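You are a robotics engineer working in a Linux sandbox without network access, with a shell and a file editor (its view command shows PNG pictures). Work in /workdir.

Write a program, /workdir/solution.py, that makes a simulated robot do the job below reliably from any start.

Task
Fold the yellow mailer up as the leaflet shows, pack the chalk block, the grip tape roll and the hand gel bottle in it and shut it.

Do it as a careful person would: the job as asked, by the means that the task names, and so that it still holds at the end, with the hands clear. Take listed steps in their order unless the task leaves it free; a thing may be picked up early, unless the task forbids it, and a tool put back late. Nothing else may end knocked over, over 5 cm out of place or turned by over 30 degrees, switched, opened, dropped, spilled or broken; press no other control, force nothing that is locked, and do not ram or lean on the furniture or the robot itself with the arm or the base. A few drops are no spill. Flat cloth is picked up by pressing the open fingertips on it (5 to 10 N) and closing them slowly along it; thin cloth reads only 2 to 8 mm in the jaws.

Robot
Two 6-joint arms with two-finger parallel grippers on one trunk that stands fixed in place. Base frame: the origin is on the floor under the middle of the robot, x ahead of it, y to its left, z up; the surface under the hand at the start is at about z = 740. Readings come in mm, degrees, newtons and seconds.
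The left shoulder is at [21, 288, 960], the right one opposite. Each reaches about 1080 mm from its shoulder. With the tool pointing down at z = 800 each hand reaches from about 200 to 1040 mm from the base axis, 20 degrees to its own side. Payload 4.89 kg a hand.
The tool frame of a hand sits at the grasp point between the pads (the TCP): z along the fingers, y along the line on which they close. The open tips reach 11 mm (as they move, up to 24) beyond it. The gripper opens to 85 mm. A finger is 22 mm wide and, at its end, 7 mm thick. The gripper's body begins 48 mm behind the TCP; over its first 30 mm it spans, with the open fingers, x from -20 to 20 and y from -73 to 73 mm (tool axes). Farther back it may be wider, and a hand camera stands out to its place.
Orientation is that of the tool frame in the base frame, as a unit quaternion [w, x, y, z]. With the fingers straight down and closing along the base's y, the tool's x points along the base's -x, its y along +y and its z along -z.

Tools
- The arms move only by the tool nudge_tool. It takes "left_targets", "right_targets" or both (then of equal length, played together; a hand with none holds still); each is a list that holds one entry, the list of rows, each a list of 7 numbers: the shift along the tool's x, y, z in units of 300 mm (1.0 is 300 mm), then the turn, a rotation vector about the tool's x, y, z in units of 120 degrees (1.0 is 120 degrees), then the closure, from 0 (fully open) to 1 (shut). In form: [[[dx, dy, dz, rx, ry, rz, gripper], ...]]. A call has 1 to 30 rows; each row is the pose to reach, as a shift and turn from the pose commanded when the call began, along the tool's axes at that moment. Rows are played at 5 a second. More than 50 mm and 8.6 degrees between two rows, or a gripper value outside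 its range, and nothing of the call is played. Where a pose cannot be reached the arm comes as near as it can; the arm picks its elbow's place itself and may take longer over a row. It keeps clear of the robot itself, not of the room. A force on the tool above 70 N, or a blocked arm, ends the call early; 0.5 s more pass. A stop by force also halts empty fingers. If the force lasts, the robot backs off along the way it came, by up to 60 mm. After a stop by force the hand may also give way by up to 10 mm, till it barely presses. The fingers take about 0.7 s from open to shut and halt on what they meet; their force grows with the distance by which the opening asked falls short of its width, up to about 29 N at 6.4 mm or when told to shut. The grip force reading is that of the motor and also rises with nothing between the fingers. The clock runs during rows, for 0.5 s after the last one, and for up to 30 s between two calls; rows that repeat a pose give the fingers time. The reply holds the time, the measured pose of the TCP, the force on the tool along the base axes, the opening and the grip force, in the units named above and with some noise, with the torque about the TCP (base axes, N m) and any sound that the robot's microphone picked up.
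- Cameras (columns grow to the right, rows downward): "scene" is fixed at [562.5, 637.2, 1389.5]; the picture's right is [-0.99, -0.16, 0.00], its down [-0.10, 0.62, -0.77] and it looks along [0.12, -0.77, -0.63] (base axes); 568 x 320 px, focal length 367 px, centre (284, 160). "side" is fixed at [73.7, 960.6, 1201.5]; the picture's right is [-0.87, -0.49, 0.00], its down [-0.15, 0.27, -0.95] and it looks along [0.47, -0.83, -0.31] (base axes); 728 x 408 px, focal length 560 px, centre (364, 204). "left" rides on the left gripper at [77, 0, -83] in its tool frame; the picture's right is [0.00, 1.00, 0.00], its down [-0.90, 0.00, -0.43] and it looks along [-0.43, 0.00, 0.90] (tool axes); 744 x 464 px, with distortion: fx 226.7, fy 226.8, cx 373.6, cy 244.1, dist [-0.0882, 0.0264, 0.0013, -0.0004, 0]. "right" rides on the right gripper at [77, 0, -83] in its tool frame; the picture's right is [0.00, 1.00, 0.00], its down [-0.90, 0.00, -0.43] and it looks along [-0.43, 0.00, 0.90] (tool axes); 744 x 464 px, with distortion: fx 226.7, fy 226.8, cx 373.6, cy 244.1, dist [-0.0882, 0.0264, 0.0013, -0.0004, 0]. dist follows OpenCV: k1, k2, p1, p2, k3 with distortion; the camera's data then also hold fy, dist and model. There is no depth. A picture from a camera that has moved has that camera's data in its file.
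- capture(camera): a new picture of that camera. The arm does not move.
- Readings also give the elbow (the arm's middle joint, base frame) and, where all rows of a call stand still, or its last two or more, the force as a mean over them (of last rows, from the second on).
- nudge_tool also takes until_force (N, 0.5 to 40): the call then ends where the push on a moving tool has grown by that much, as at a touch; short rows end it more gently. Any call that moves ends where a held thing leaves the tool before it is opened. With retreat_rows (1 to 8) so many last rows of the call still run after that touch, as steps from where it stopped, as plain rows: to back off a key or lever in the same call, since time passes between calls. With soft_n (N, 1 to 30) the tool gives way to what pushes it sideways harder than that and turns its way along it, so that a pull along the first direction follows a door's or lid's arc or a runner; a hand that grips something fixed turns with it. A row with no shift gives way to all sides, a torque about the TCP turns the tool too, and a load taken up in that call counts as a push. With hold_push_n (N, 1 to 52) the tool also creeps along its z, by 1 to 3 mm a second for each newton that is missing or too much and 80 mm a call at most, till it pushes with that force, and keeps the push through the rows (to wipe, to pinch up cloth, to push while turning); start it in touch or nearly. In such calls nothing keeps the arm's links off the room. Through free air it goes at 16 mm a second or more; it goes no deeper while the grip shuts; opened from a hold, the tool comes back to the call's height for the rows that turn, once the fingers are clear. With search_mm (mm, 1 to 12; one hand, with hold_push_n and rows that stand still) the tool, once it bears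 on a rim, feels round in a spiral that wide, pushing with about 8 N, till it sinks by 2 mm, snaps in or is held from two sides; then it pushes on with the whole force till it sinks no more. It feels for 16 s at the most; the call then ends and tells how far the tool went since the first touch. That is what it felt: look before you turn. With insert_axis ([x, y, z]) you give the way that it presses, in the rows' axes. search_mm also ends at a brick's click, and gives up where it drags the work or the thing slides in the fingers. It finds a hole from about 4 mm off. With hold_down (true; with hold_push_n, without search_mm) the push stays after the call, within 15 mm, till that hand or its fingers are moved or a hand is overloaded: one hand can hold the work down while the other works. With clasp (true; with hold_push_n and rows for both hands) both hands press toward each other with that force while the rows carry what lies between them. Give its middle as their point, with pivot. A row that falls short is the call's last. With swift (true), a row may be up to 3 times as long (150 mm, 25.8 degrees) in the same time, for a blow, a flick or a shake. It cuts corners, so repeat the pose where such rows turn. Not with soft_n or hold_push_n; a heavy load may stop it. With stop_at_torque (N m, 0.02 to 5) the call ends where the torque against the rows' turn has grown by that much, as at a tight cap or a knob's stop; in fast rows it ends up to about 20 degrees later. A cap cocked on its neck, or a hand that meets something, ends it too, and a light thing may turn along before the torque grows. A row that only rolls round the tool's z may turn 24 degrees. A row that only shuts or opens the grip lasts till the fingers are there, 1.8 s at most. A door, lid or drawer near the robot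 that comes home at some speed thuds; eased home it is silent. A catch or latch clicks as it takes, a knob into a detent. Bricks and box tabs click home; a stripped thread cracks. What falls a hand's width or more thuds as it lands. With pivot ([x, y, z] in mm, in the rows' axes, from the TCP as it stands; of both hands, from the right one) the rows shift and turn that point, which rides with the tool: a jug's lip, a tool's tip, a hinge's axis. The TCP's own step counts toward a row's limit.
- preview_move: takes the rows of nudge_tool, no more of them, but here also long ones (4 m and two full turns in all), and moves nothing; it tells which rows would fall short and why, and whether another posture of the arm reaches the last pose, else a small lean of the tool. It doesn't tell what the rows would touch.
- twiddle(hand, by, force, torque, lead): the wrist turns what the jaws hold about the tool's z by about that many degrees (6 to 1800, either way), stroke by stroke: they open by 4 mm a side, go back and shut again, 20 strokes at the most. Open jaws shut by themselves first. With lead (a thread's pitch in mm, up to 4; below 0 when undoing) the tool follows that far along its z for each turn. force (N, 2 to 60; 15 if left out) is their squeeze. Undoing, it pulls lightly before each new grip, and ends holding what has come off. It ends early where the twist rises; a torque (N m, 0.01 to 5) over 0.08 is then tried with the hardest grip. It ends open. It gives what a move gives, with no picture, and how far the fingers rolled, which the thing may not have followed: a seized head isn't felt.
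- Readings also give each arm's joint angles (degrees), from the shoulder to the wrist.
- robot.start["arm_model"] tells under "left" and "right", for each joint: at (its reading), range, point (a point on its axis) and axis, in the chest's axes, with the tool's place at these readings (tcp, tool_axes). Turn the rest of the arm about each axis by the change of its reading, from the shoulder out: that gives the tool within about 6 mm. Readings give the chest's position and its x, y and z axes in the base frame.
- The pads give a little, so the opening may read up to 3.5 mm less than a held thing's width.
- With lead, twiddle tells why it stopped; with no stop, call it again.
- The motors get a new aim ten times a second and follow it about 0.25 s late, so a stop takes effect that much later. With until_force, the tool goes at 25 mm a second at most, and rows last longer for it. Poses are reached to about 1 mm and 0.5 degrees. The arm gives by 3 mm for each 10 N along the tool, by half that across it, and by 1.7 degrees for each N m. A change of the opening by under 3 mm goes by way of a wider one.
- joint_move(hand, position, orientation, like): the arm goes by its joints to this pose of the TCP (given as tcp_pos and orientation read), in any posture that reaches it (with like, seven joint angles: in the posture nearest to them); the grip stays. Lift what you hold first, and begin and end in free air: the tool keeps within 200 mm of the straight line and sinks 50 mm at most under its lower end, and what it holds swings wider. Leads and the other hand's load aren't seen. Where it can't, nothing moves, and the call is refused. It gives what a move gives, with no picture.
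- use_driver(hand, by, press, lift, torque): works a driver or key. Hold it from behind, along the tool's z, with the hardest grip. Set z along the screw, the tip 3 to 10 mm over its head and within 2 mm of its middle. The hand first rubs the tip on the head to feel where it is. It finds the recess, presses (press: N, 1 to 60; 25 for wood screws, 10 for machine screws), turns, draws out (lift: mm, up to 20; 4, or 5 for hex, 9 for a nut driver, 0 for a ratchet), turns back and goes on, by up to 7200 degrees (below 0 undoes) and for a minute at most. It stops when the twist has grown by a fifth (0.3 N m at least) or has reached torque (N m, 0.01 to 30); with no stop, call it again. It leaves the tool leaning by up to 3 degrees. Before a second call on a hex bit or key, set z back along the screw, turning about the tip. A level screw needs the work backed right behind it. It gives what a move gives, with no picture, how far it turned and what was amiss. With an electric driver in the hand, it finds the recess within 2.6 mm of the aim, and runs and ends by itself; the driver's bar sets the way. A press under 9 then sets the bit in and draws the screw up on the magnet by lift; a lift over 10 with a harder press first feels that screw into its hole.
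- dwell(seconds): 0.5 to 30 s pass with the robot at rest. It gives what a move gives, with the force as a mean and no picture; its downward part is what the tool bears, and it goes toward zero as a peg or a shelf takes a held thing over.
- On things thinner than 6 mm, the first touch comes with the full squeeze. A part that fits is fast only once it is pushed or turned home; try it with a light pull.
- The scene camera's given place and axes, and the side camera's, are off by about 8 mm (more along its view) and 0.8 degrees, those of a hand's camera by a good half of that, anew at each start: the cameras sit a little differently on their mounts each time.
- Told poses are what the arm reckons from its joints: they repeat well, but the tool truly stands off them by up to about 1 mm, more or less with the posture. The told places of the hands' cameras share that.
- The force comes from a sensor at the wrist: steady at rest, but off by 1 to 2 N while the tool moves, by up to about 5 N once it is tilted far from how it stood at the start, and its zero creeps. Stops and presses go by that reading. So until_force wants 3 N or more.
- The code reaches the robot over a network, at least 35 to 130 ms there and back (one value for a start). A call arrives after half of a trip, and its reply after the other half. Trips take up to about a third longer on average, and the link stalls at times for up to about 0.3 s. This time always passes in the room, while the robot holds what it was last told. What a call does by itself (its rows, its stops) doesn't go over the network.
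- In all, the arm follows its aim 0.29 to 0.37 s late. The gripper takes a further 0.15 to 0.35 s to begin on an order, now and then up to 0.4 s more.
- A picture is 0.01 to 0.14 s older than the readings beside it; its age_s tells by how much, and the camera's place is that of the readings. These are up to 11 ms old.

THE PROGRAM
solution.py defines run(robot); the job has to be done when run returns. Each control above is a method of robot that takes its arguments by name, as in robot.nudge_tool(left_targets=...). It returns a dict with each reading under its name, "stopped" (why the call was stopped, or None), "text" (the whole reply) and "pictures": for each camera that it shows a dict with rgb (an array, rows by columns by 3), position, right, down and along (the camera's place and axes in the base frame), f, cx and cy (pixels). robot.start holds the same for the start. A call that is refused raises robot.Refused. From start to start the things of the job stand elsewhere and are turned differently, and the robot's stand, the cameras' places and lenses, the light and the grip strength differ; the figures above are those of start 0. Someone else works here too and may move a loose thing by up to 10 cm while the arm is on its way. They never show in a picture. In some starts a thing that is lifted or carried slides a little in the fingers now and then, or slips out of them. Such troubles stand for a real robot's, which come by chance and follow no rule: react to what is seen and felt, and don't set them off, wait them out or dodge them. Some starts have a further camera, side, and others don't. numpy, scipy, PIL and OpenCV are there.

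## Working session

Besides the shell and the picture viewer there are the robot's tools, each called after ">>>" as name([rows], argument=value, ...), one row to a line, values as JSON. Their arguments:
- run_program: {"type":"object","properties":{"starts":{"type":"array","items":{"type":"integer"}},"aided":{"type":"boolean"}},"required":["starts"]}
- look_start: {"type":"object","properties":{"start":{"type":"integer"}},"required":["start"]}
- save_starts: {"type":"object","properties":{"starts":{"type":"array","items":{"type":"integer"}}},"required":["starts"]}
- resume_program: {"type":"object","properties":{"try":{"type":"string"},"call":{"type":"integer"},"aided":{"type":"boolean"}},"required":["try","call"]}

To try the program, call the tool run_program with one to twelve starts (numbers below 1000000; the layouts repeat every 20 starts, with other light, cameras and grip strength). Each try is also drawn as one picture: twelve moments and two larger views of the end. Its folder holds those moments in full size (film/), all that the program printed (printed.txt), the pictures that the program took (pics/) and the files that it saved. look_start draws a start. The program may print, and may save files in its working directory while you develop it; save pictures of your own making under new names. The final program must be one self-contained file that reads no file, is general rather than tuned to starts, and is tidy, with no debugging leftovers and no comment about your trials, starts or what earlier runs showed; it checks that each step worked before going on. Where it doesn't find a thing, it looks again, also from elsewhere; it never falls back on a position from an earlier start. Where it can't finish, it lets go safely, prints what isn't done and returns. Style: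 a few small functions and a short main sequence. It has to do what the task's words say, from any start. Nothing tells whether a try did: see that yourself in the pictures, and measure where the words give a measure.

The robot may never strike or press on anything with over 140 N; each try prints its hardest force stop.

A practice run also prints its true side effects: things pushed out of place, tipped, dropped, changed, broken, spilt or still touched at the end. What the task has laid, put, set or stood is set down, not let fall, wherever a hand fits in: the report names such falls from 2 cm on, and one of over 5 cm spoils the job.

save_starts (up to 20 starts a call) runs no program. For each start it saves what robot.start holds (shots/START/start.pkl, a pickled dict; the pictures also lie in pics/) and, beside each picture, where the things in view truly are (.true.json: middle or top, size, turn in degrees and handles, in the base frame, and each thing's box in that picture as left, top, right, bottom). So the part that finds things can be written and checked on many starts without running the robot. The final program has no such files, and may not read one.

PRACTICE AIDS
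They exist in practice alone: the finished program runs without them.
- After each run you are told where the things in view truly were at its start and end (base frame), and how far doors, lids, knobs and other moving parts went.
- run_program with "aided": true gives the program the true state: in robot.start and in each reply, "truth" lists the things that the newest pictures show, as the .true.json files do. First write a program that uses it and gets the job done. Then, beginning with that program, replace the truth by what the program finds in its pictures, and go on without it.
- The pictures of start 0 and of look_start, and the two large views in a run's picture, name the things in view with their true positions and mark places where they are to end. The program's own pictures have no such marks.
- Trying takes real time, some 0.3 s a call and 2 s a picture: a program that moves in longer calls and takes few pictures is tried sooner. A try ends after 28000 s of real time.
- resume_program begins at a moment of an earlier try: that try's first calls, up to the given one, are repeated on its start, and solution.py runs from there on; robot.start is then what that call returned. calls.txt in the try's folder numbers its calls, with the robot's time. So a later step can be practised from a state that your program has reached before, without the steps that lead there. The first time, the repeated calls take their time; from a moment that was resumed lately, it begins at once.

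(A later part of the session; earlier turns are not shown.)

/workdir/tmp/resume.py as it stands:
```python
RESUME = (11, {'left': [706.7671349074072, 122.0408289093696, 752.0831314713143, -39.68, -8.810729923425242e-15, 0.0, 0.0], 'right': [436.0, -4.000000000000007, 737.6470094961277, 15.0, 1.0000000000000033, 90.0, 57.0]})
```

View /workdir/tmp/sheet.png

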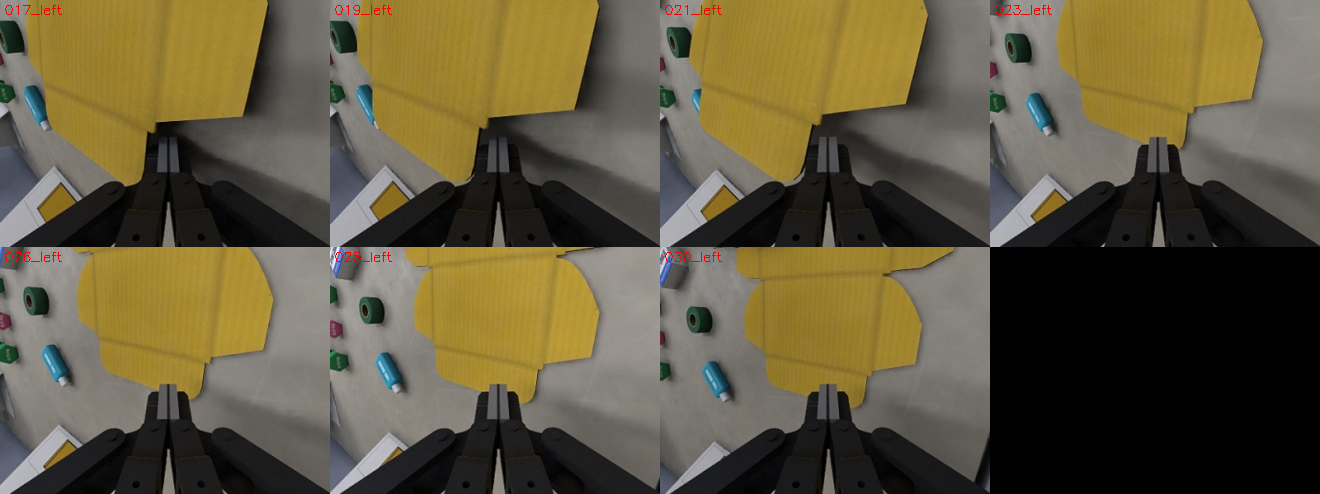

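```bash
cd /workdir && cat arms.py && cat fold.py && cat dbg.py && cat e7.py
```

```text
import re

import cv2
import numpy as np
from scipy.optimize import least_squares
from scipy.spatial.transform import Rotation

HANDS = ('left', 'right')
SIDE = {'left': -1, 'right': 1}
OTHER = {'left': 'right', 'right': 'left'}
TABLE = 740.0
DOWN = np.diag([-1.0, 1.0, -1.0])


class Failed(Exception):
    """A step did not work and cannot be put right."""


def sind(a):
    return np.sin(np.radians(a))


def cosd(a):
    return np.cos(np.radians(a))


def unit(v):
    return np.asarray(v, float) / max(np.linalg.norm(v), 1e-9)


def turn(x=0.0, y=0.0, z=0.0):
    return Rotation.from_rotvec(np.radians([x, y, z])).as_matrix()


def wrap(angle, period=360.0):
    return (angle + period / 2) % period - period / 2


# ---------------------------------------------------------------- arms
# A hand pose is [x, y, z, lean about x, lean about y, roll, gap]: the point between the ends of the
# fingers, the turn from "fingers down, camera toward the robot", and the opening, in the base frame.

def axes(pose):
    return turn(pose[3], pose[4]) @ turn(z=pose[5]) @ DOWN


def finger_length(gap):
    """How far the finger ends stand beyond the TCP."""
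    return np.sqrt(57.5 ** 2 - (gap / 2 - 5.5) ** 2) - 33.4


def tcp(pose):
    return pose[:3] - finger_length(pose[6]) * axes(pose)[:, 2]


def resting(pose):
    """The pose raised so that the lowest corner of the fingers has its height."""
    slope = np.abs(axes(pose)[2])
    return shifted(pose, z=11 * slope[0] + (pose[6] / 2 + 7) * slope[1])


def shifted(pose, x=0.0, y=0.0, z=0.0):
    return pose + [x, y, z, 0, 0, 0, 0]


def opened(pose, gap):
    return np.r_[pose[:6], gap]


def steps(start, waypoints, mm):
    """Rows through the waypoints, short enough for nudge_tool."""
    rows = []
    for goal in waypoints:
        change = goal - start
        n = int(np.ceil(max(np.linalg.norm(change[:3]) / mm, np.linalg.norm(change[3:6]) / 7.5, 1)))
        rows += [start + change * k / n for k in range(1, n + 1)]
        start = goal
    return rows


class Arms:
    """Plays paths of hand poses and keeps track of the poses last commanded."""

    def __init__(self, robot):
        self.robot, self.reply = robot, robot.start
        self.pose = {hand: self.measured(hand) for hand in HANDS}

    def measured(self, hand):
        w, x, y, z = self.reply[hand + '_orientation']
        frame = Rotation.from_quat([x, y, z, w]).as_matrix()
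        up = -frame[:, 2]
        lean = unit(np.cross([0, 0, 1], up)) * np.degrees(np.arccos(np.clip(up[2], -1, 1)))
        flat = turn(*lean).T @ frame @ DOWN
        gap = np.clip(self.reply[hand + '_grip_width'], 0, 85)
        end = np.array(self.reply[hand + '_tcp_pos']) - finger_length(gap) * up
        return np.r_[end, lean[:2], np.degrees(np.arctan2(flat[1, 0], flat[0, 0])), gap]

    def force(self, hand):
        return np.array(self.reply.get(hand + '_mean force', self.reply[hand + '_wrist_force']))

    def play(self, paths, **options):
        """Plays up to 30 rows for one or both hands; tells whether all of them were reached."""
        targets = {}
        for hand, rows in paths.items():
            origin, frame = tcp(self.pose[hand]), axes(self.pose[hand])
            targets[hand + '_targets'] = [[
                np.r_[frame.T @ (tcp(p) - origin) / 300,
                      np.degrees(Rotation.from_matrix(frame.T @ axes(p)).as_rotvec()) / 120,
                      np.clip(1 - p[6] / 85, 0, 1)].tolist() for p in rows]]
            self.pose[hand] = rows[-1]
        self.reply = self.robot.nudge_tool(**targets, **options)
        astray = [hand for hand in paths if self.reply['stopped'] or hand + ' hand out of reach' in self.reply['text']]
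        for hand in astray:
            self.pose[hand] = opened(self.measured(hand), self.pose[hand][6])
        return not astray

    def move(self, paths, mm=40, still=0):
        """Takes the hands through their waypoints at `mm` a row, then rests for `still` rows."""
        rows = {hand: steps(self.pose[hand], list(path) + [path[-1]] * still, mm) for hand, path in paths.items()}
        while any(rows.values()):
            done = min(30, max(map(len, rows.values())))
            if not self.play({hand: (r + r[-1:] * done)[:done] for hand, r in rows.items() if r}):
                reason = self.reply['stopped'] or 'a pose is out of reach'
                if 'left the tool' not in reason:
                    raise Failed(reason)
                done = int(re.search(r'row (\d+)', reason).group(1)) - 1
                rows = {hand: r and r[:done] + steps(self.pose[hand], r[done:] or r[-1:], mm) for hand, r in rows.items()}
            rows = {hand: r[done:] for hand, r in rows.items()}

    def wait(self, seconds):
        self.reply = self.robot.dwell(seconds=seconds)


class Frame:
    """The mailer's own axes: X along it, Y toward the lid, origin under the middle of its bottom."""

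    def __init__(self, x, y, yaw):
        self.origin, self.yaw, self.axes = np.array([x, y, TABLE]), yaw, turn(z=yaw)

    def point(self, p):
        return self.origin + np.asarray(p, float) @ self.axes.T

    def local(self, p):
        return (np.asarray(p, float) - self.origin) @ self.axes

    def pose(self, hand, x, y, z, out=0.0, back=0.0, roll=0.0, gap=0.0):
        """A hand pose; x, the lean `out` and the roll count toward the hand's own side."""
        s = SIDE[hand]
        lean = self.axes @ [-back, s * out, 0]
        return np.r_[self.point([s * x, y, z]), lean[:2], wrap(self.yaw + 90) + s * roll, gap]


# ---------------------------------------------------------------- folding
CARD = 2.8          # thickness
WALL_Y = 59.0       # front and back crease
SIDE_X = 98.3       # side creases
EAR_X = 94.8        # ear creases
HEIGHT = 55.0       # walls, crease to crease
OVERHANG = 20.0     # the table's edge lies this far in front of the middle while folding
NOTCH = (120.0, 122.0)
SHOULDER = {'left': (60.0, 420.0), 'right': (60.0, -420.0)}


def within_reach(hand, point, roll):
    """A pose with the finger ends at that point, the wrist leaning toward the shoulder as far as it must."""
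    away = point[:2] - SHOULDER[hand]
    lean = np.degrees(np.arcsin(np.clip((np.linalg.norm(away) - 885) / 266, 0, 0.7))) * unit(away)
    pose = np.r_[point, lean[1], -lean[0], roll, 0.0]
    frame = axes(pose)
    corner = sum(size * np.tanh(frame[2, k] * 10) * frame[:, k] for k, size in ((0, 11), (1, 7)))
    return resting(shifted(pose, corner[0], corner[1]))


def slide(arms, route):
    """Cages the flat blank with a fingertip in each notch beside the lid and slides it along the route."""
    middle_yaw = (route[0][2] + route[-1][2]) / 2
    flip = 1 if sind(middle_yaw) < 0 else -1
    spin = wrap(middle_yaw + 90, 180) - middle_yaw

    def fingers(place, spread=0.0, z=-0.5):
        frame = Frame(*place)
        return {hand: within_reach(hand, frame.point([flip * SIDE[hand] * (NOTCH[0] + spread), NOTCH[1] + spread / 4, z]),
                                   place[2] + spin) for hand in HANDS}

    def both(poses, **options):
        arms.move({hand: [p[hand] for p in poses] for hand in HANDS}, **options)

    both([fingers(route[0], 14, 70), fingers(route[0], 14, 20)])
    both([fingers(route[0], 14, 2), fingers(route[0], 14), fingers(route[0], 14), fingers(route[0])], mm=6)
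    places = [np.array(route[0], float)]
    for goal in map(np.array, route[1:]):
        change = goal - places[-1]
        n = int(np.ceil((np.hypot(*change[:2]) + 3 * abs(change[2])) / 6.5)) + 1
        places += list(np.linspace(places[-1], goal, n + 1)[1:])
    both([fingers(p) for p in places], mm=45, still=1)
    both([fingers(route[-1], 4), fingers(route[-1], 6, 8), fingers(route[-1], 8, 70)], mm=25)


def hold_down(arms, box, hand, x=45.0, y=15.0):
    """Presses the card on the table with the closed fingers."""
    spot = resting(box.pose(hand, x, y, CARD, out=30))
    arms.move({hand: [shifted(spot, z=85), shifted(spot, z=12)]})
    before = arms.force(hand)
    arms.move({hand: [shifted(spot, z=-8)]}, mm=7, still=2)
    if arms.force(hand)[2] - before[2] < 10:
        raise Failed('the mailer is not under the holding hand')


def let_go(arms, hand, height=100.0):
    here = arms.pose[hand]
    arms.move({hand: [shifted(here, z=7), shifted(here, z=14), shifted(here, z=TABLE + height - here[2])]})


def behind(box, hand, contact, normal, reach, **lean):
    """The closed fingers behind a panel: they touch its edge at `contact`, `reach` mm from their ends."""
    pose = box.pose(hand, *contact, **lean)
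    frame = axes(pose)
    normal = box.axes @ (np.array(normal) * [SIDE[hand], 1, 1])
    across = unit(normal - (normal @ frame[:, 2]) * frame[:, 2])
    thickness = 11 * abs(across @ frame[:, 0]) + 12 * abs(across @ frame[:, 1])
    return shifted(pose, *(reach * frame[:, 2] - thickness * across))


def lift_lid(arms, box):
    """Rocks the blank over the table's edge, gets a finger under the lid and creases the back wall."""
    def rocker(tilt, z):
        pose = resting(box.pose('right', 45, -OVERHANG, CARD + z, out=15, roll=90, gap=57))
        lean = box.axes @ [tilt, 0, 0]
        return pose + [0, 0, 0, lean[0], lean[1], 0, 0]

    def under(angle, x=83.0):
        r = np.interp(angle, [20, 50], [191, 205])
        return behind(box, 'left', (x, WALL_Y + r * cosd(angle), r * sind(angle)), (0, -sind(angle), cosd(angle)), 20,
                      out=np.interp(angle, [10, 35, 60, 80], [40, 32, 15, 5]), back=np.interp(angle, [15, 35, 60], [0, 10, 22]))

    arms.move({'right': [rocker(0, 70), rocker(0, 10)], 'left': [shifted(under(11, 115), z=70), under(11, 115)]})
    arms.move({'right': [rocker(0, -6), rocker(0, -6), rocker(6, -6), rocker(12, -6)]}, mm=6, still=1)
    note('rocked', 'right')
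    arms.move({'left': [under(11)]}, mm=15)
    arms.move({'right': [rocker(6, -6), rocker(0, -7), rocker(-1, -8)]}, still=2)
    note('rocked back', 'right', 'left')
    arms.move({'left': [under(a) for a in range(15, 81, 5)]}, still=3)
    note('lid 80', 'right', 'left')
    arms.move({'left': [under(a) for a in range(70, 29, -10)]}, still=2)
    note('lid back', 'right', 'left')
    let_go(arms, 'right')


def fold_back_wall(arms, box):
    """Bends the back wall far over, so that it springs back to about upright."""
    def pushing(angle):
        r = np.interp(angle, [60, 100], [216, 150])
        bow = angle + 5
        contact = (10, WALL_Y + HEIGHT * cosd(angle) + (r - HEIGHT) * cosd(bow), HEIGHT * sind(angle) + (r - HEIGHT) * sind(bow))
        return behind(box, 'left', contact, (0, -sind(bow), cosd(bow)), np.interp(angle, [60, 80], [20, 0]),
                      out=15, back=np.interp(angle, [25, 55, 90, 130], [10, 25, 25, 10]))

    arms.move({'left': [shifted(arms.pose['left'], *(box.axes @ [-25, 25, 0])), shifted(pushing(20), *(box.axes @ [-40, 15, 0])), pushing(20)]})
    hold_down(arms, box, 'right', 150, 2)
    note('held', 'right', 'left')
    arms.move({'left': [pushing(a) for a in range(28, 141, 8)]}, still=2)
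    note('back 140', 'right', 'left')
    arms.wait(15)
    arms.move({'left': [pushing(a) for a in range(130, 69, -10)]}, still=2)
    note('back released', 'right', 'left')
    arms.move({'left': [shifted(arms.pose['left'], *(box.axes @ [0, 15, 75])), box.pose('left', 170, 60, 260, out=20), box.pose('left', 120, -20, 160, out=30)]})
    let_go(arms, 'right')


def fold_front_wall(arms, box):
    def pushing(angle, r=44.0):
        return box.pose('right', 55, -WALL_Y - r * cosd(angle) - 5, r * sind(angle) - 5, back=-35, roll=90)

    hold_down(arms, box, 'left')
    arms.move({'right': [box.pose('right', 55, -140, 60, back=-35, roll=90), box.pose('right', 55, -132, -22, back=-35, roll=90)]})
    arms.move({'right': [pushing(-20)] + [pushing(a) for a in range(-5, 141, 12)] + [pushing(140)]}, mm=15, still=2)
    note('front 140', 'right', 'left')
    arms.wait(15)
    arms.move({'right': [pushing(a) for a in range(125, 34, -15)]}, still=2)
    note('front released', 'right', 'left')
import builtins, pickle
np.set_printoptions(suppress=True)
_log = open('log.txt', 'w')
def print(*a, **k):
    builtins.print(*a, **k, file=_log, flush=True)
G = {}
def truth(r):
    t = r.get('truth')
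    if isinstance(t, dict): t = t.get('things', t)
    return {x['name'].replace('yellow mailer ', ''): x for x in (t or [])}
def true_place(r):
    m = truth(r)['yellow mailer']; return (m['centre'][0], m['centre'][1], m['yaw'])
def angles(r):
    ab = lambda k: ''.join(w[0] for w in k.split()[:-1]) + k.split()[-1][:4]
    return ' '.join('%s=%d' % (ab(k), round(v['now'])) for k, v in sorted(truth(r).items()) if 'now' in v and abs(v['now']) > 0.6)
def note(tag, *hands):
    a = G['arms']; r = a.reply; box = G.get('box') or Frame(0, 0, 0); m = truth(r).get('yellow mailer', {})
    s = '#%d %s t%.0f' % (G['n'][0], tag, r['t'])
    for h in hands:
        s += ' | %s %s d%s F%s g%.0f' % (h[0], box.local(a.measured(h)[:3]).round().astype(int), ((a.measured(h) - a.pose[h])[:3] @ box.axes).round(1), (a.force(h) @ box.axes).round(1), r[h + '_grip_width'])
    print(s, '|', angles(r), m.get('centre'), m.get('yaw'))
class Counting:
    def __init__(s, robot, n): s._r = robot; s.start = robot.start; s.Refused = robot.Refused; G['n'] = [n]
    def __getattr__(s, k):
        f = getattr(s._r, k)
        def call(**kw):
            G['n'][0] += 1; r = f(**kw)
            if 'arms' in G:
                G.setdefault('state', {})[G['n'][0]] = {h: p.tolist() for h, p in G['arms'].pose.items()}; pickle.dump(G['state'], open('state.pkl', 'wb'))
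            for l in r['text'].split('\n'):
                if any(w in l.lower() for w in ('sound', 'click', 'thud', 'hear', 'out of reach', 'stopped')): print('   #%d: %s' % (G['n'][0], l[:200]))
            return r
        return call
def begin(robot):
    n, poses = globals().get('RESUME', (0, {}))
    G['arms'] = Arms(Counting(robot, n)); G['arms'].pose.update({h: np.array(p) for h, p in poses.items()}); return G['arms']
def snap(*cams):
    for c in cams:
        try: G['arms'].robot.capture(camera=c)
        except Exception as e: pass
def where():
    G['box'] = Frame(*true_place(G['arms'].reply)); return G['box']
def run(robot):
    arms = begin(robot)
    EDGE = 436.5
    try:
        slide(arms, [true_place(arms.reply), (EDGE + OVERHANG, 40, -90)]); snap('scene'); arms.wait(.5); note('slid')
        lift_lid(arms, where()); note('lifted')
        fold_back_wall(arms, where()); note('back done')
        fold_front_wall(arms, where()); note('front done')
    except Failed as e:
        print('FAILED', e); note('failed', 'left', 'right')
    snap('scene', 'side')
```

```bash
cd /workdir && cat mk.sh res.sh lg sheet parts.txt; ls; ls runs; cat geo.py; cat mock.py; nproc; free -g
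```

```text
#!/bin/bash
cat "$@" > /workdir/solution.py
#!/bin/bash
# res.sh TRY CALL exp.py : build solution.py for a resume
cd /workdir
python3 -c "
import pickle,glob
s=pickle.load(open(glob.glob('runs/$1*/state.pkl')[0],'rb')); print('RESUME =',($2,s[$2]))" > tmp/resume.py
./mk.sh $(cat parts.txt) dbg.py tmp/resume.py $3
#!/bin/bash
cd /workdir; date +%H:%M; d=$(ls -d runs/* | tail -1); echo $d; cut -c1-${1:-300} $d/log.txt
#!/usr/bin/env python3
import sys,glob,cv2,numpy as np
# sheet pattern cols width [x0 y0 x1 y1]
d=sorted(glob.glob('/workdir/runs/*'))[-1]
pat=sys.argv[1]; fs=sorted(glob.glob(pat if '/' in pat else d+'/pics/*'+pat+'.png')); cols=int(sys.argv[2]); w=int(sys.argv[3])
ims=[]
for f in fs:
    im=cv2.imread(f)
    if len(sys.argv)>4: x0,y0,x1,y1=map(int,sys.argv[4:8]); im=im[y0:y1,x0:x1]
    im=cv2.resize(im,(w,int(w*im.shape[0]/im.shape[1])),interpolation=cv2.INTER_AREA if w<im.shape[1] else cv2.INTER_CUBIC); cv2.putText(im,f.split('/')[-1][:-4],(4,14),0,.45,(0,0,255)); ims.append(im)
h=max(i.shape[0] for i in ims); ims=[np.pad(i,((0,h-i.shape[0]),(0,0),(0,0))) for i in ims]
while len(ims)%cols: ims.append(ims[0]*0)
cv2.imwrite('/workdir/tmp/sheet.png',np.vstack([np.hstack(ims[i:i+cols]) for i in range(0,len(ims),cols)]))
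arms.py fold.py
arms.py
dbg.py
e1.py
e2.py
e3.py
e4.py
e5.py
e6.py
e7.py
e8.py
fold.py
geo.py
lg
lib0.py
mk.sh
mock.py
parts.txt
pics
res.sh
runs
sheet
shots
solution.py
start0
tmp
002_start0
003_start16
004_start16
005_start16
006_start8
007_start16
008_start8
009_start18
010_start18
011_start18
012_start18
013_start18
014_start18
015_start18
016_start18
017_start18
"""offline kinematics and clearance checks"""
import numpy as np, pickle, cv2
from scipy.spatial.transform import Rotation as Rot
from scipy.spatial import cKDTree
from scipy.optimize import least_squares
S0 = pickle.load(open('/workdir/shots/0/start.pkl', 'rb'))
def rot(ax, deg): return Rot.from_rotvec(np.asarray(ax, float) * np.radians(deg)).as_matrix()
def fk(h, q):
    m = S0['arm_model'][h]; R = np.eye(3); t = np.zeros(3); pts = []; axs = []
    for i in range(7):
        p = np.array(m['point'][i]); a = np.array(m['axis'][i])
        pts.append(R @ p + t); axs.append(R @ a)
        if i == 2: continue
        Ri = rot(a / np.linalg.norm(a), q[i] - m['at'][i]); t = t + R @ (p - Ri @ p); R = R @ Ri
    o = np.array([0, 0, 960.])
    return R @ np.array(m['tcp']) + t + o, R @ np.array(m['tool_axes']).T, np.array(pts) + o, np.array(axs)
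def ik(h, p, R, q0=None):
    m = S0['arm_model'][h]; q0 = np.array(m['at'] if q0 is None else q0, float); idx = [0, 1, 3, 4, 5, 6]
    def f(x):
        q = q0.copy(); q[idx] = x; pp, RR, _, _ = fk(h, q)
        return np.r_[pp - p, 200 * Rot.from_matrix(RR.T @ R).as_rotvec()]
    lo = np.array(m['range'])[idx, 0]; hi = np.array(m['range'])[idx, 1]
    r = least_squares(f, np.clip(q0[idx], lo + .1, hi - .1), bounds=(lo, hi), xtol=1e-5, ftol=1e-5, max_nfev=40); q = q0.copy(); q[idx] = r.x
    return q, np.linalg.norm(r.fun)
def boxpts(lo, hi, d=4):
    ax = [np.linspace(a, b, max(2, int(abs(b - a) / d) + 1)) for a, b in zip(lo, hi)]
    G = np.stack(np.meshgrid(*ax, indexing='ij'), -1); m = np.ones(G.shape[:3], bool); m[1:-1, 1:-1, 1:-1] = False
    return G[m]
def linkpts(a, b, r, xw):
    a = np.array(a); b = np.array(b); out = []
    for t in np.linspace(0, 1, 12):
        c = a + (b - a) * t
        for an in np.arange(0, 360, 45):
            for x in np.linspace(-xw, xw, 5): out.append([x, c[0] + r * np.cos(np.radians(an)), c[1] + r * np.sin(np.radians(an))])
    return np.array(out)
def cyl(r, z0, z1):
    return np.array([[r * np.cos(a), r * np.sin(a), z] for a in np.linspace(0, 6.28, 28) for z in np.linspace(z0, z1, int(abs(z1 - z0) / 8) + 2)])
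_c = {}
def gripper(w):
    w = round(w)
    if w in _c: return _c[w]
    y = w / 2 + 7.4; z = -77.7 + np.sqrt(57.5 ** 2 - (y - 13.2) ** 2); tip = z + 44.4
    an = np.arctan2(37, 44) - np.arctan2(y - 13.2, z + 77.7); d = np.array([30.6 + 31.5 * np.cos(an) + 3.8 * np.sin(an), -83.7 + 31.5 * np.sin(an) - 3.8 * np.cos(an)])
    P = {}
    for s, n in ((1, '+'), (-1, '-')):
        M = np.array([1, s, 1])
        P['tip' + n] = np.vstack([boxpts((-11, w / 2, tip - 37.5), (11, w / 2 + 7, tip), 3), boxpts((-11, w / 2 + 7, tip - 40), (11, w / 2 + 12.7, tip - 4), 3)]) * M
        P['link' + n] = np.vstack([linkpts((y, z), (y + 18, z - 6.5), 6, 13.5), linkpts((y + 18, z - 6.5), d, 6, 13.5), linkpts(d, (30.6, -83.7), 7, 12), linkpts((y, z), (13.2, -77.7), 6, 19.5)]) * M
    P['body'] = np.vstack([boxpts((-20, -40, -95), (20, 40, -60), 6), boxpts((-32, -42, -115), (32, 42, -78), 6), cyl(38, -142, -110)])
    P['cam'] = np.vstack([boxpts((-16, -22, -28), (16, 22, 2), 5) @ rot([0, 1, 0], -25.5).T + [77, 0, -83], boxpts((35, -12, -135), (80, 12, -110), 6)])
    P['wrist'] = cyl(42, -295, -142)
    _c[w] = P; return P
def seg(a, b, r):
    a = np.array(a); b = np.array(b); z = (b - a) / np.linalg.norm(b - a); x = np.cross(z, [0.3, 0.5, 0.8]); x /= np.linalg.norm(x); y = np.cross(z, x)
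    return np.array([a + (b - a) * t + r * (np.cos(an) * x + np.sin(an) * y) for t in np.linspace(0, 1, int(np.linalg.norm(b - a) / 15) + 2) for an in np.linspace(0, 6.28, 16)])
def armpts(h, q):
    _, _, p, a = fk(h, q); u = p[5] - p[4]; u /= np.linalg.norm(u); v = p[6] - p[5]; v = v - (v @ a[6]) * a[6]; v /= np.linalg.norm(v)
    return {'w2': np.vstack([seg(p[5] - 55 * v, p[5] + 100 * v, 42)]), 'w1': seg(p[4] - 55 * u, p[5], 42), 'fore': seg(p[3] + 0 * u, p[4], 42)}
def mir(P): return [(-x, y) for x, y in P][::-1]
def sym(P): return list(P) + mir(P)
EAR = [(94.8, 62), (146, 62), (149, 65), (149, 96), (123, 109.5), (94.8, 111.5)]
WING = [(86.5, 116), (96, 118.5), (106, 126), (118, 141), (132, 166), (132, 205), (86.5, 221)]
PAN = {'base': (None, None, None, sym([(98.3, -59), (98.3, 59)])),
       'front': ('base', (0, -59), (-1, 0), sym([(94.8, -114), (94.8, -59)])),
       'back': ('base', (0, 59), (1, 0), sym([(94.8, 59), (94.8, 114.3)])),
       'lid': ('back', (0, 114.3), (1, 0), sym([(86.5, 114.3), (86.5, 228.8)])),
       'tuck': ('lid', (0, 228.8), (1, 0), sym([(83, 228.8), (83, 258), (77, 272), (64, 277)]))}
for n, s in (('R', 1), ('L', -1)):
    f = (lambda P: P) if s > 0 else mir
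    PAN['fear' + n] = ('front', (s * 94.8, 0), (0, -s), f([(x, -y) for x, y in EAR][::-1]))
    PAN['bear' + n] = ('back', (s * 94.8, 0), (0, -s), f(EAR))
    PAN['outer' + n] = ('base', (s * 98.3, 0), (0, -s), f([(98.3, -60.5), (153.3, -60.5), (153.3, 60.5), (98.3, 60.5)]))
    PAN['top' + n] = ('outer' + n, (s * 153.3, 0), (0, -s), f([(153.3, -57), (160, -57), (160, 57), (153.3, 57)]))
    PAN['inner' + n] = ('top' + n, (s * 160, 0), (0, -s), f([(160, -57), (214, -54), (214, 54), (160, 57)]))
    PAN['wing' + n] = ('lid', (s * 86.5, 0), (0, -s), f(WING))
def panel_frames(ang):
    F = {}
    for n, (par, piv, ax, _) in PAN.items():
        if par is None: F[n] = (np.eye(3), np.zeros(3)); continue
        R0, t0 = F[par]; p = np.array([*piv, 1.4]); Ri = rot([*ax, 0], ang.get(n, 0)); F[n] = (R0 @ Ri, t0 + R0 @ (p - Ri @ p))
    return F
def polydist(P, poly):
    poly = np.array(poly); d = np.full(len(P), 1e9); ins = np.ones(len(P), bool)
    for a, b in zip(poly, np.roll(poly, -1, 0)):
        e = b - a; t = np.clip((P - a) @ e / (e @ e), 0, 1); d = np.minimum(d, np.linalg.norm(P - a - t[:, None] * e, axis=1))
        ins &= (e[0] * (P[:, 1] - a[1]) - e[1] * (P[:, 0] - a[0])) >= 0
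    return np.where(ins, 0, d)
def clear(parts, ang):
    out = {}
    for n, (R, t) in panel_frames(ang).items():
        for k, P in parts.items():
            Q = (P - t) @ R; out[k, n] = np.hypot(polydist(Q[:, :2], PAN[n][3]), np.maximum(0, abs(Q[:, 2] - 1.4) - 1.4)).min()
    return out
def place(pose):
    p, R, g = pose; return {k: P @ R.T + p for k, P in gripper(85 * (1 - g)).items()}
def check(steps, centre=(560, 120), yaw=-90, lim=8, draw=None, arm=True, view=(-60, 25)):
    """steps: list of (tag, {hand: pose in the mailer frame}, angles)"""
    M = rot([0, 0, 1], yaw); O = np.array([*centre, 740.]); q = {'left': None, 'right': None}; tiles = []
    for tag, hands, ang in steps:
        line = str(tag); allp = {}
        for h, pose in hands.items():
            parts = place(pose)
            if arm:
                q[h], err = ik(h, O + M @ pose[0], M @ pose[1], q[h])
                parts.update({k: (P - O) @ M for k, P in armpts(h, q[h]).items()})
                line += ' | %s q%s%s' % (h[0], q[h][[3, 4, 5, 6]].round().astype(int), ' UNREACH %.0f' % err if err > 1 else '')
            else: line += ' | ' + h[0]
            allp[h] = parts
            c = clear(parts, ang); line += ''.join(' %s/%s:%.0f' % (k + (v,)) for k, v in c.items() if v < (lim if k[0][:3] != 'tip' else 3))
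            line += ''.join(' %s/z:%.0f' % (k, P[:, 2].min()) for k, P in parts.items() if k[:3] != 'tip' and P[:, 2].min() < (35 if k[:4] == 'link' else 55))
        if len(allp) == 2:
            best = min((cKDTree(a).query(b)[0].min(), ka, kb) for ka, a in allp['left'].items() for kb, b in allp['right'].items())
            line += ' || hands %.0f %s %s' % best
        print(line)
        if draw: tiles.append(render(allp, ang, str(tag), view))
    if draw:
        while len(tiles) % 4: tiles.append(tiles[0] * 0)
        cv2.imwrite(draw, np.vstack([np.hstack(tiles[i:i + 4]) for i in range(0, len(tiles), 4)]))
def render(allp, ang, tag, view, s=0.9):
    az, el = np.radians(view); d = np.array([np.cos(az) * np.cos(el), np.sin(az) * np.cos(el), np.sin(el)]); r = np.array([-np.sin(az), np.cos(az), 0]); u = np.cross(d, r)
    im = np.full((360, 440, 3), 255, np.uint8); pr = lambda P: np.stack([220 + s * P @ r, 280 - s * P @ u], -1)
    for n, (R, t) in panel_frames(ang).items():
        P = np.array([(x, y, 1.4) for x, y in PAN[n][3]]) @ R.T + t; cv2.polylines(im, [pr(P).astype(np.int32)], True, (0, 140, 220), 1, cv2.LINE_AA)
    for h, parts in allp.items():
        for k, P in parts.items():
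            uv = pr(P).astype(int); m = (uv[:, 0] >= 0) & (uv[:, 0] < 440) & (uv[:, 1] >= 0) & (uv[:, 1] < 360)
            im[uv[m, 1], uv[m, 0]] = (0, 150, 0) if k == 'cam' else ((200, 0, 0) if h == 'left' else (0, 0, 200))
    cv2.putText(im, tag, (5, 15), 0, .5, (0, 0, 0)); return im
"""offline robot: records rows, checks IK and hand-hand distance"""
import sys, numpy as np, pickle
from geo import *
class Mock:
    class Refused(Exception): pass
    def __init__(s, start=18, every=3):
        s.start = dict(pickle.load(open(f'/workdir/shots/{start}/start.pkl', 'rb'))); s.st = dict(s.start); s.n = 0; s.every = every
        s.p = {}; s.R = {}; s.q = {}; s.g = {}; s.rows = []
        for h in ('left', 'right'):
            w, x, y, z = s.st[h + '_orientation']; s.p[h] = np.array(s.st[h + '_tcp_pos']); s.R[h] = Rot.from_quat([x, y, z, w]).as_matrix(); s.q[h] = np.array(s.st[h + '_joint angles']); s.g[h] = 0
    def nudge_tool(s, **kw):
        s.n += 1; T = {h: kw[h + '_targets'][0] for h in ('left', 'right') if h + '_targets' in kw}
        p0 = dict(s.p); R0 = dict(s.R); N = len(list(T.values())[0]); worst = {}
        for i in range(N):
            for h, rows in T.items():
                r = np.array(rows[i]); p = p0[h] + R0[h] @ r[:3] * 300; R = R0[h] @ Rot.from_rotvec(np.radians(r[3:6] * 120)).as_matrix()
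                if np.linalg.norm(p - s.p[h]) > 50 or np.degrees(Rot.from_matrix(s.R[h].T @ R).magnitude()) > 8.6: print('#%d row %d too long' % (s.n, i), np.linalg.norm(p - s.p[h]))
                s.p[h], s.R[h], s.g[h] = p, R, r[6]
            if i % s.every == 0 or i == N - 1:
                pts = {}
                for h in ('left', 'right'):
                    if h in T:
                        s.q[h], e = ik(h, s.p[h], s.R[h], s.q[h])
                        if e > 1: worst[h] = max(worst.get(h, (0,)), (round(e), i, tuple(s.q[h].round())))
                    pts[h] = place((s.p[h], s.R[h], s.g[h])); pts[h].update(armpts(h, s.q[h]))
                d = cKDTree(np.vstack(list(pts['left'].values()))[::3]).query(np.vstack(list(pts['right'].values()))[::3])[0].min()
                if d < 35: worst['hands'] = min(worst.get('hands', (99,)), (round(d), i))
                for h in T:
                    w = s.p[h] - 242 * s.R[h][:, 2]
                    if np.hypot(*w[:2]) < 230 or s.q[h][3] > 150: worst[h + ' near'] = (w.round().tolist(), round(s.q[h][3]))
        if worst: print('#%d' % s.n, worst)
        s.st['t'] += N / 5 + 0.7
        for h in ('left', 'right'):
            x, y, z, w = Rot.from_matrix(s.R[h]).as_quat(); s.st.update({h + '_tcp_pos': s.p[h].tolist(), h + '_orientation': [w, x, y, z], h + '_grip_width': 85 * (1 - s.g[h])})
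            s.st[h + '_wrist_force'] = [0, 0, 3. * max(0, 752 - (s.p[h] + 23.8 * s.R[h][:, 2])[2])]
        s.st['text'] = ''; return dict(s.st)
    def dwell(s, seconds): s.st['t'] += seconds; return dict(s.st)
    def capture(s, camera): return {'text': ''}
2
               total        used        free      shared  buff/cache   available
Mem:               3           0           3           0           0           3
Swap:              0           0           0
```

View /workdir/start0/pics/000_scene.png

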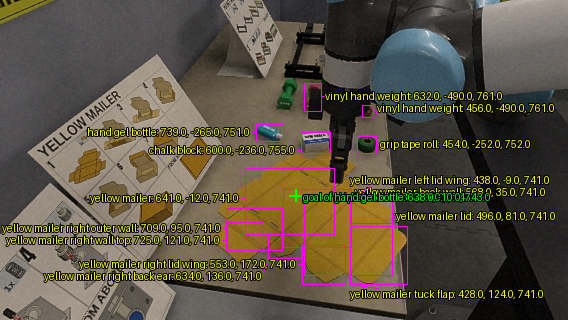

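```bash
cd /workdir && cat e8.py; ./lg; ls runs/017_start18 runs/017_start18/pics; ls shots/18 shots/18/pics; cat tmp/m1.py; cat tmp/rect.py
```

```text
def run(robot):
    arms = begin(robot); box = where()
    def under(angle, x=83.0):
        r = np.interp(angle, [20, 50], [191, 205])
        return behind(box, 'left', (x, WALL_Y + r * cosd(angle), r * sind(angle)), (0, -sind(angle), cosd(angle)), 20,
                      out=np.interp(angle, [10, 35, 60, 80], [40, 32, 15, 5]), back=np.interp(angle, [15, 35, 60], [0, 10, 22]))
    snap('left')
    for a in (15, 20, 25, 30, 35, 40):
        arms.move({'left': [under(a)]}, still=2); note('a%d' % a, 'left'); snap('left')
21:48
runs/017_start18
#13 a15 t27 | l [-82 249  25] d[-0.5 -0.9 -0.4] F[ 0.9 -0.6  3.1] g0 | bwall=8 lid=6 [457.0, 41.0, 742.0] -90.0
#15 a20 t29 | l [-82 246  41] d[-0.9 -0.6 -0.1] F[ 0.9 -0.8  2.2] g0 | bwall=10 lid=8 [457.0, 41.0, 742.0] -91.0
#17 a25 t30 | l [-81 243  57] d[-0.5 -0.3 -0.3] F[ 1.6 -0.9  3.2] g0 |  [458.0, 41.0, 742.0] -91.0
#19 a30 t31 | l [-80 238  75] d[-0.1 -0.6  0.2] F[ 1.3 -1.1  3.2] g0 |  [458.0, 41.0, 742.0] -91.0
#21 a35 t33 | l [-79 230  91] d[-0.6 -0.7  0.1] F[ 1.1 -1.1  2.8] g0 |  [458.0, 41.0, 742.0] -91.0
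#23 a40 t34 | l [-78 221 106] d[-0.4 -0.7  0. ] F[ 0.7 -1.2  2.3] g0 |  [458.0, 41.0, 742.0] -91.0
runs/017_start18:
calls.txt
film
film.png
log.txt
pics
printed.txt
solution.py
state.pkl

runs/017_start18/pics:
017_left.json
017_left.png
019_left.json
019_left.png
021_left.json
021_left.png
023_left.json
023_left.png
026_left.json
026_left.png
028_left.json
028_left.png
030_left.json
030_left.png
shots/18:
pics
start.pkl

shots/18/pics:
000_left.json
000_left.png
000_left.true.json
000_right.json
000_right.png
000_right.true.json
000_scene.json
000_scene.png
000_scene.true.json
000_side.json
000_side.png
000_side.true.json
import sys; sys.path.insert(0,'/workdir')
from mock import Mock
exec(open('/workdir/arms.py').read()+open('/workdir/fold.py').read())
def note(t,*a): print(' ',t,m.n)
for edge,y,first in ((437,56,(629,56,-95)),(385,14,(550,14,-75)),(390,160,(560,189,-112)),(590,30,(732,28,-78)),(535,230,(773,244,-67))):
    print('==',edge,y); m=Mock(); arms=Arms(m); box=Frame(edge+20,y,-90)
    slide(arms,[first,(edge+20,y,-90)]); lift_lid(arms,box); fold_back_wall(arms,box); fold_front_wall(arms,box); print(m.st['t'])
import pickle,numpy as np,cv2
def project(c,P):
    d=P-c['position']; X=np.stack([d@c['right'],d@c['down'],d@c['along']],-1)
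    z=np.maximum(X[...,2],1e-3); x=X[...,0]/z;y=X[...,1]/z
    if 'dist' in c:
        k1,k2,p1,p2,k3=c['dist']; r2=x*x+y*y; k=1+k1*r2+k2*r2*r2+k3*r2**3
        x,y=x*k+2*p1*x*y+p2*(r2+2*x*x), y*k+p1*(r2+2*y*y)+2*p2*x*y
    return np.stack([x*c['f']+c['cx'],y*c.get('fy',c['f'])+c['cy']],-1)
def rect(c,o,ex,ey,w,h,s):
    u,v=np.meshgrid(np.arange(int(w*s))/s,np.arange(int(h*s))/s)
    P=o+u[...,None]*ex+v[...,None]*ey
    m=project(c,P).astype(np.float32)
    return cv2.remap(c['rgb'],m[...,0],m[...,1],cv2.INTER_CUBIC)
def save(n,im): cv2.imwrite(n,im[...,::-1])
if __name__=='__main__':
    pics=pickle.load(open('runs/002_start0/e1.pkl','rb'))
    bl = np.array([918, 231, 740.]); br = np.array([877, -180, 740.]); tl = np.array([1060, 217, 1013.])
    ex=(br-bl)/np.linalg.norm(br-bl); ey=(bl-tl)/np.linalg.norm(bl-tl)
    for i in range(1,8):
        save(f'tmp/leaf{i}.png',rect(pics[i],tl,ex,ey,420,310,3.5))
```

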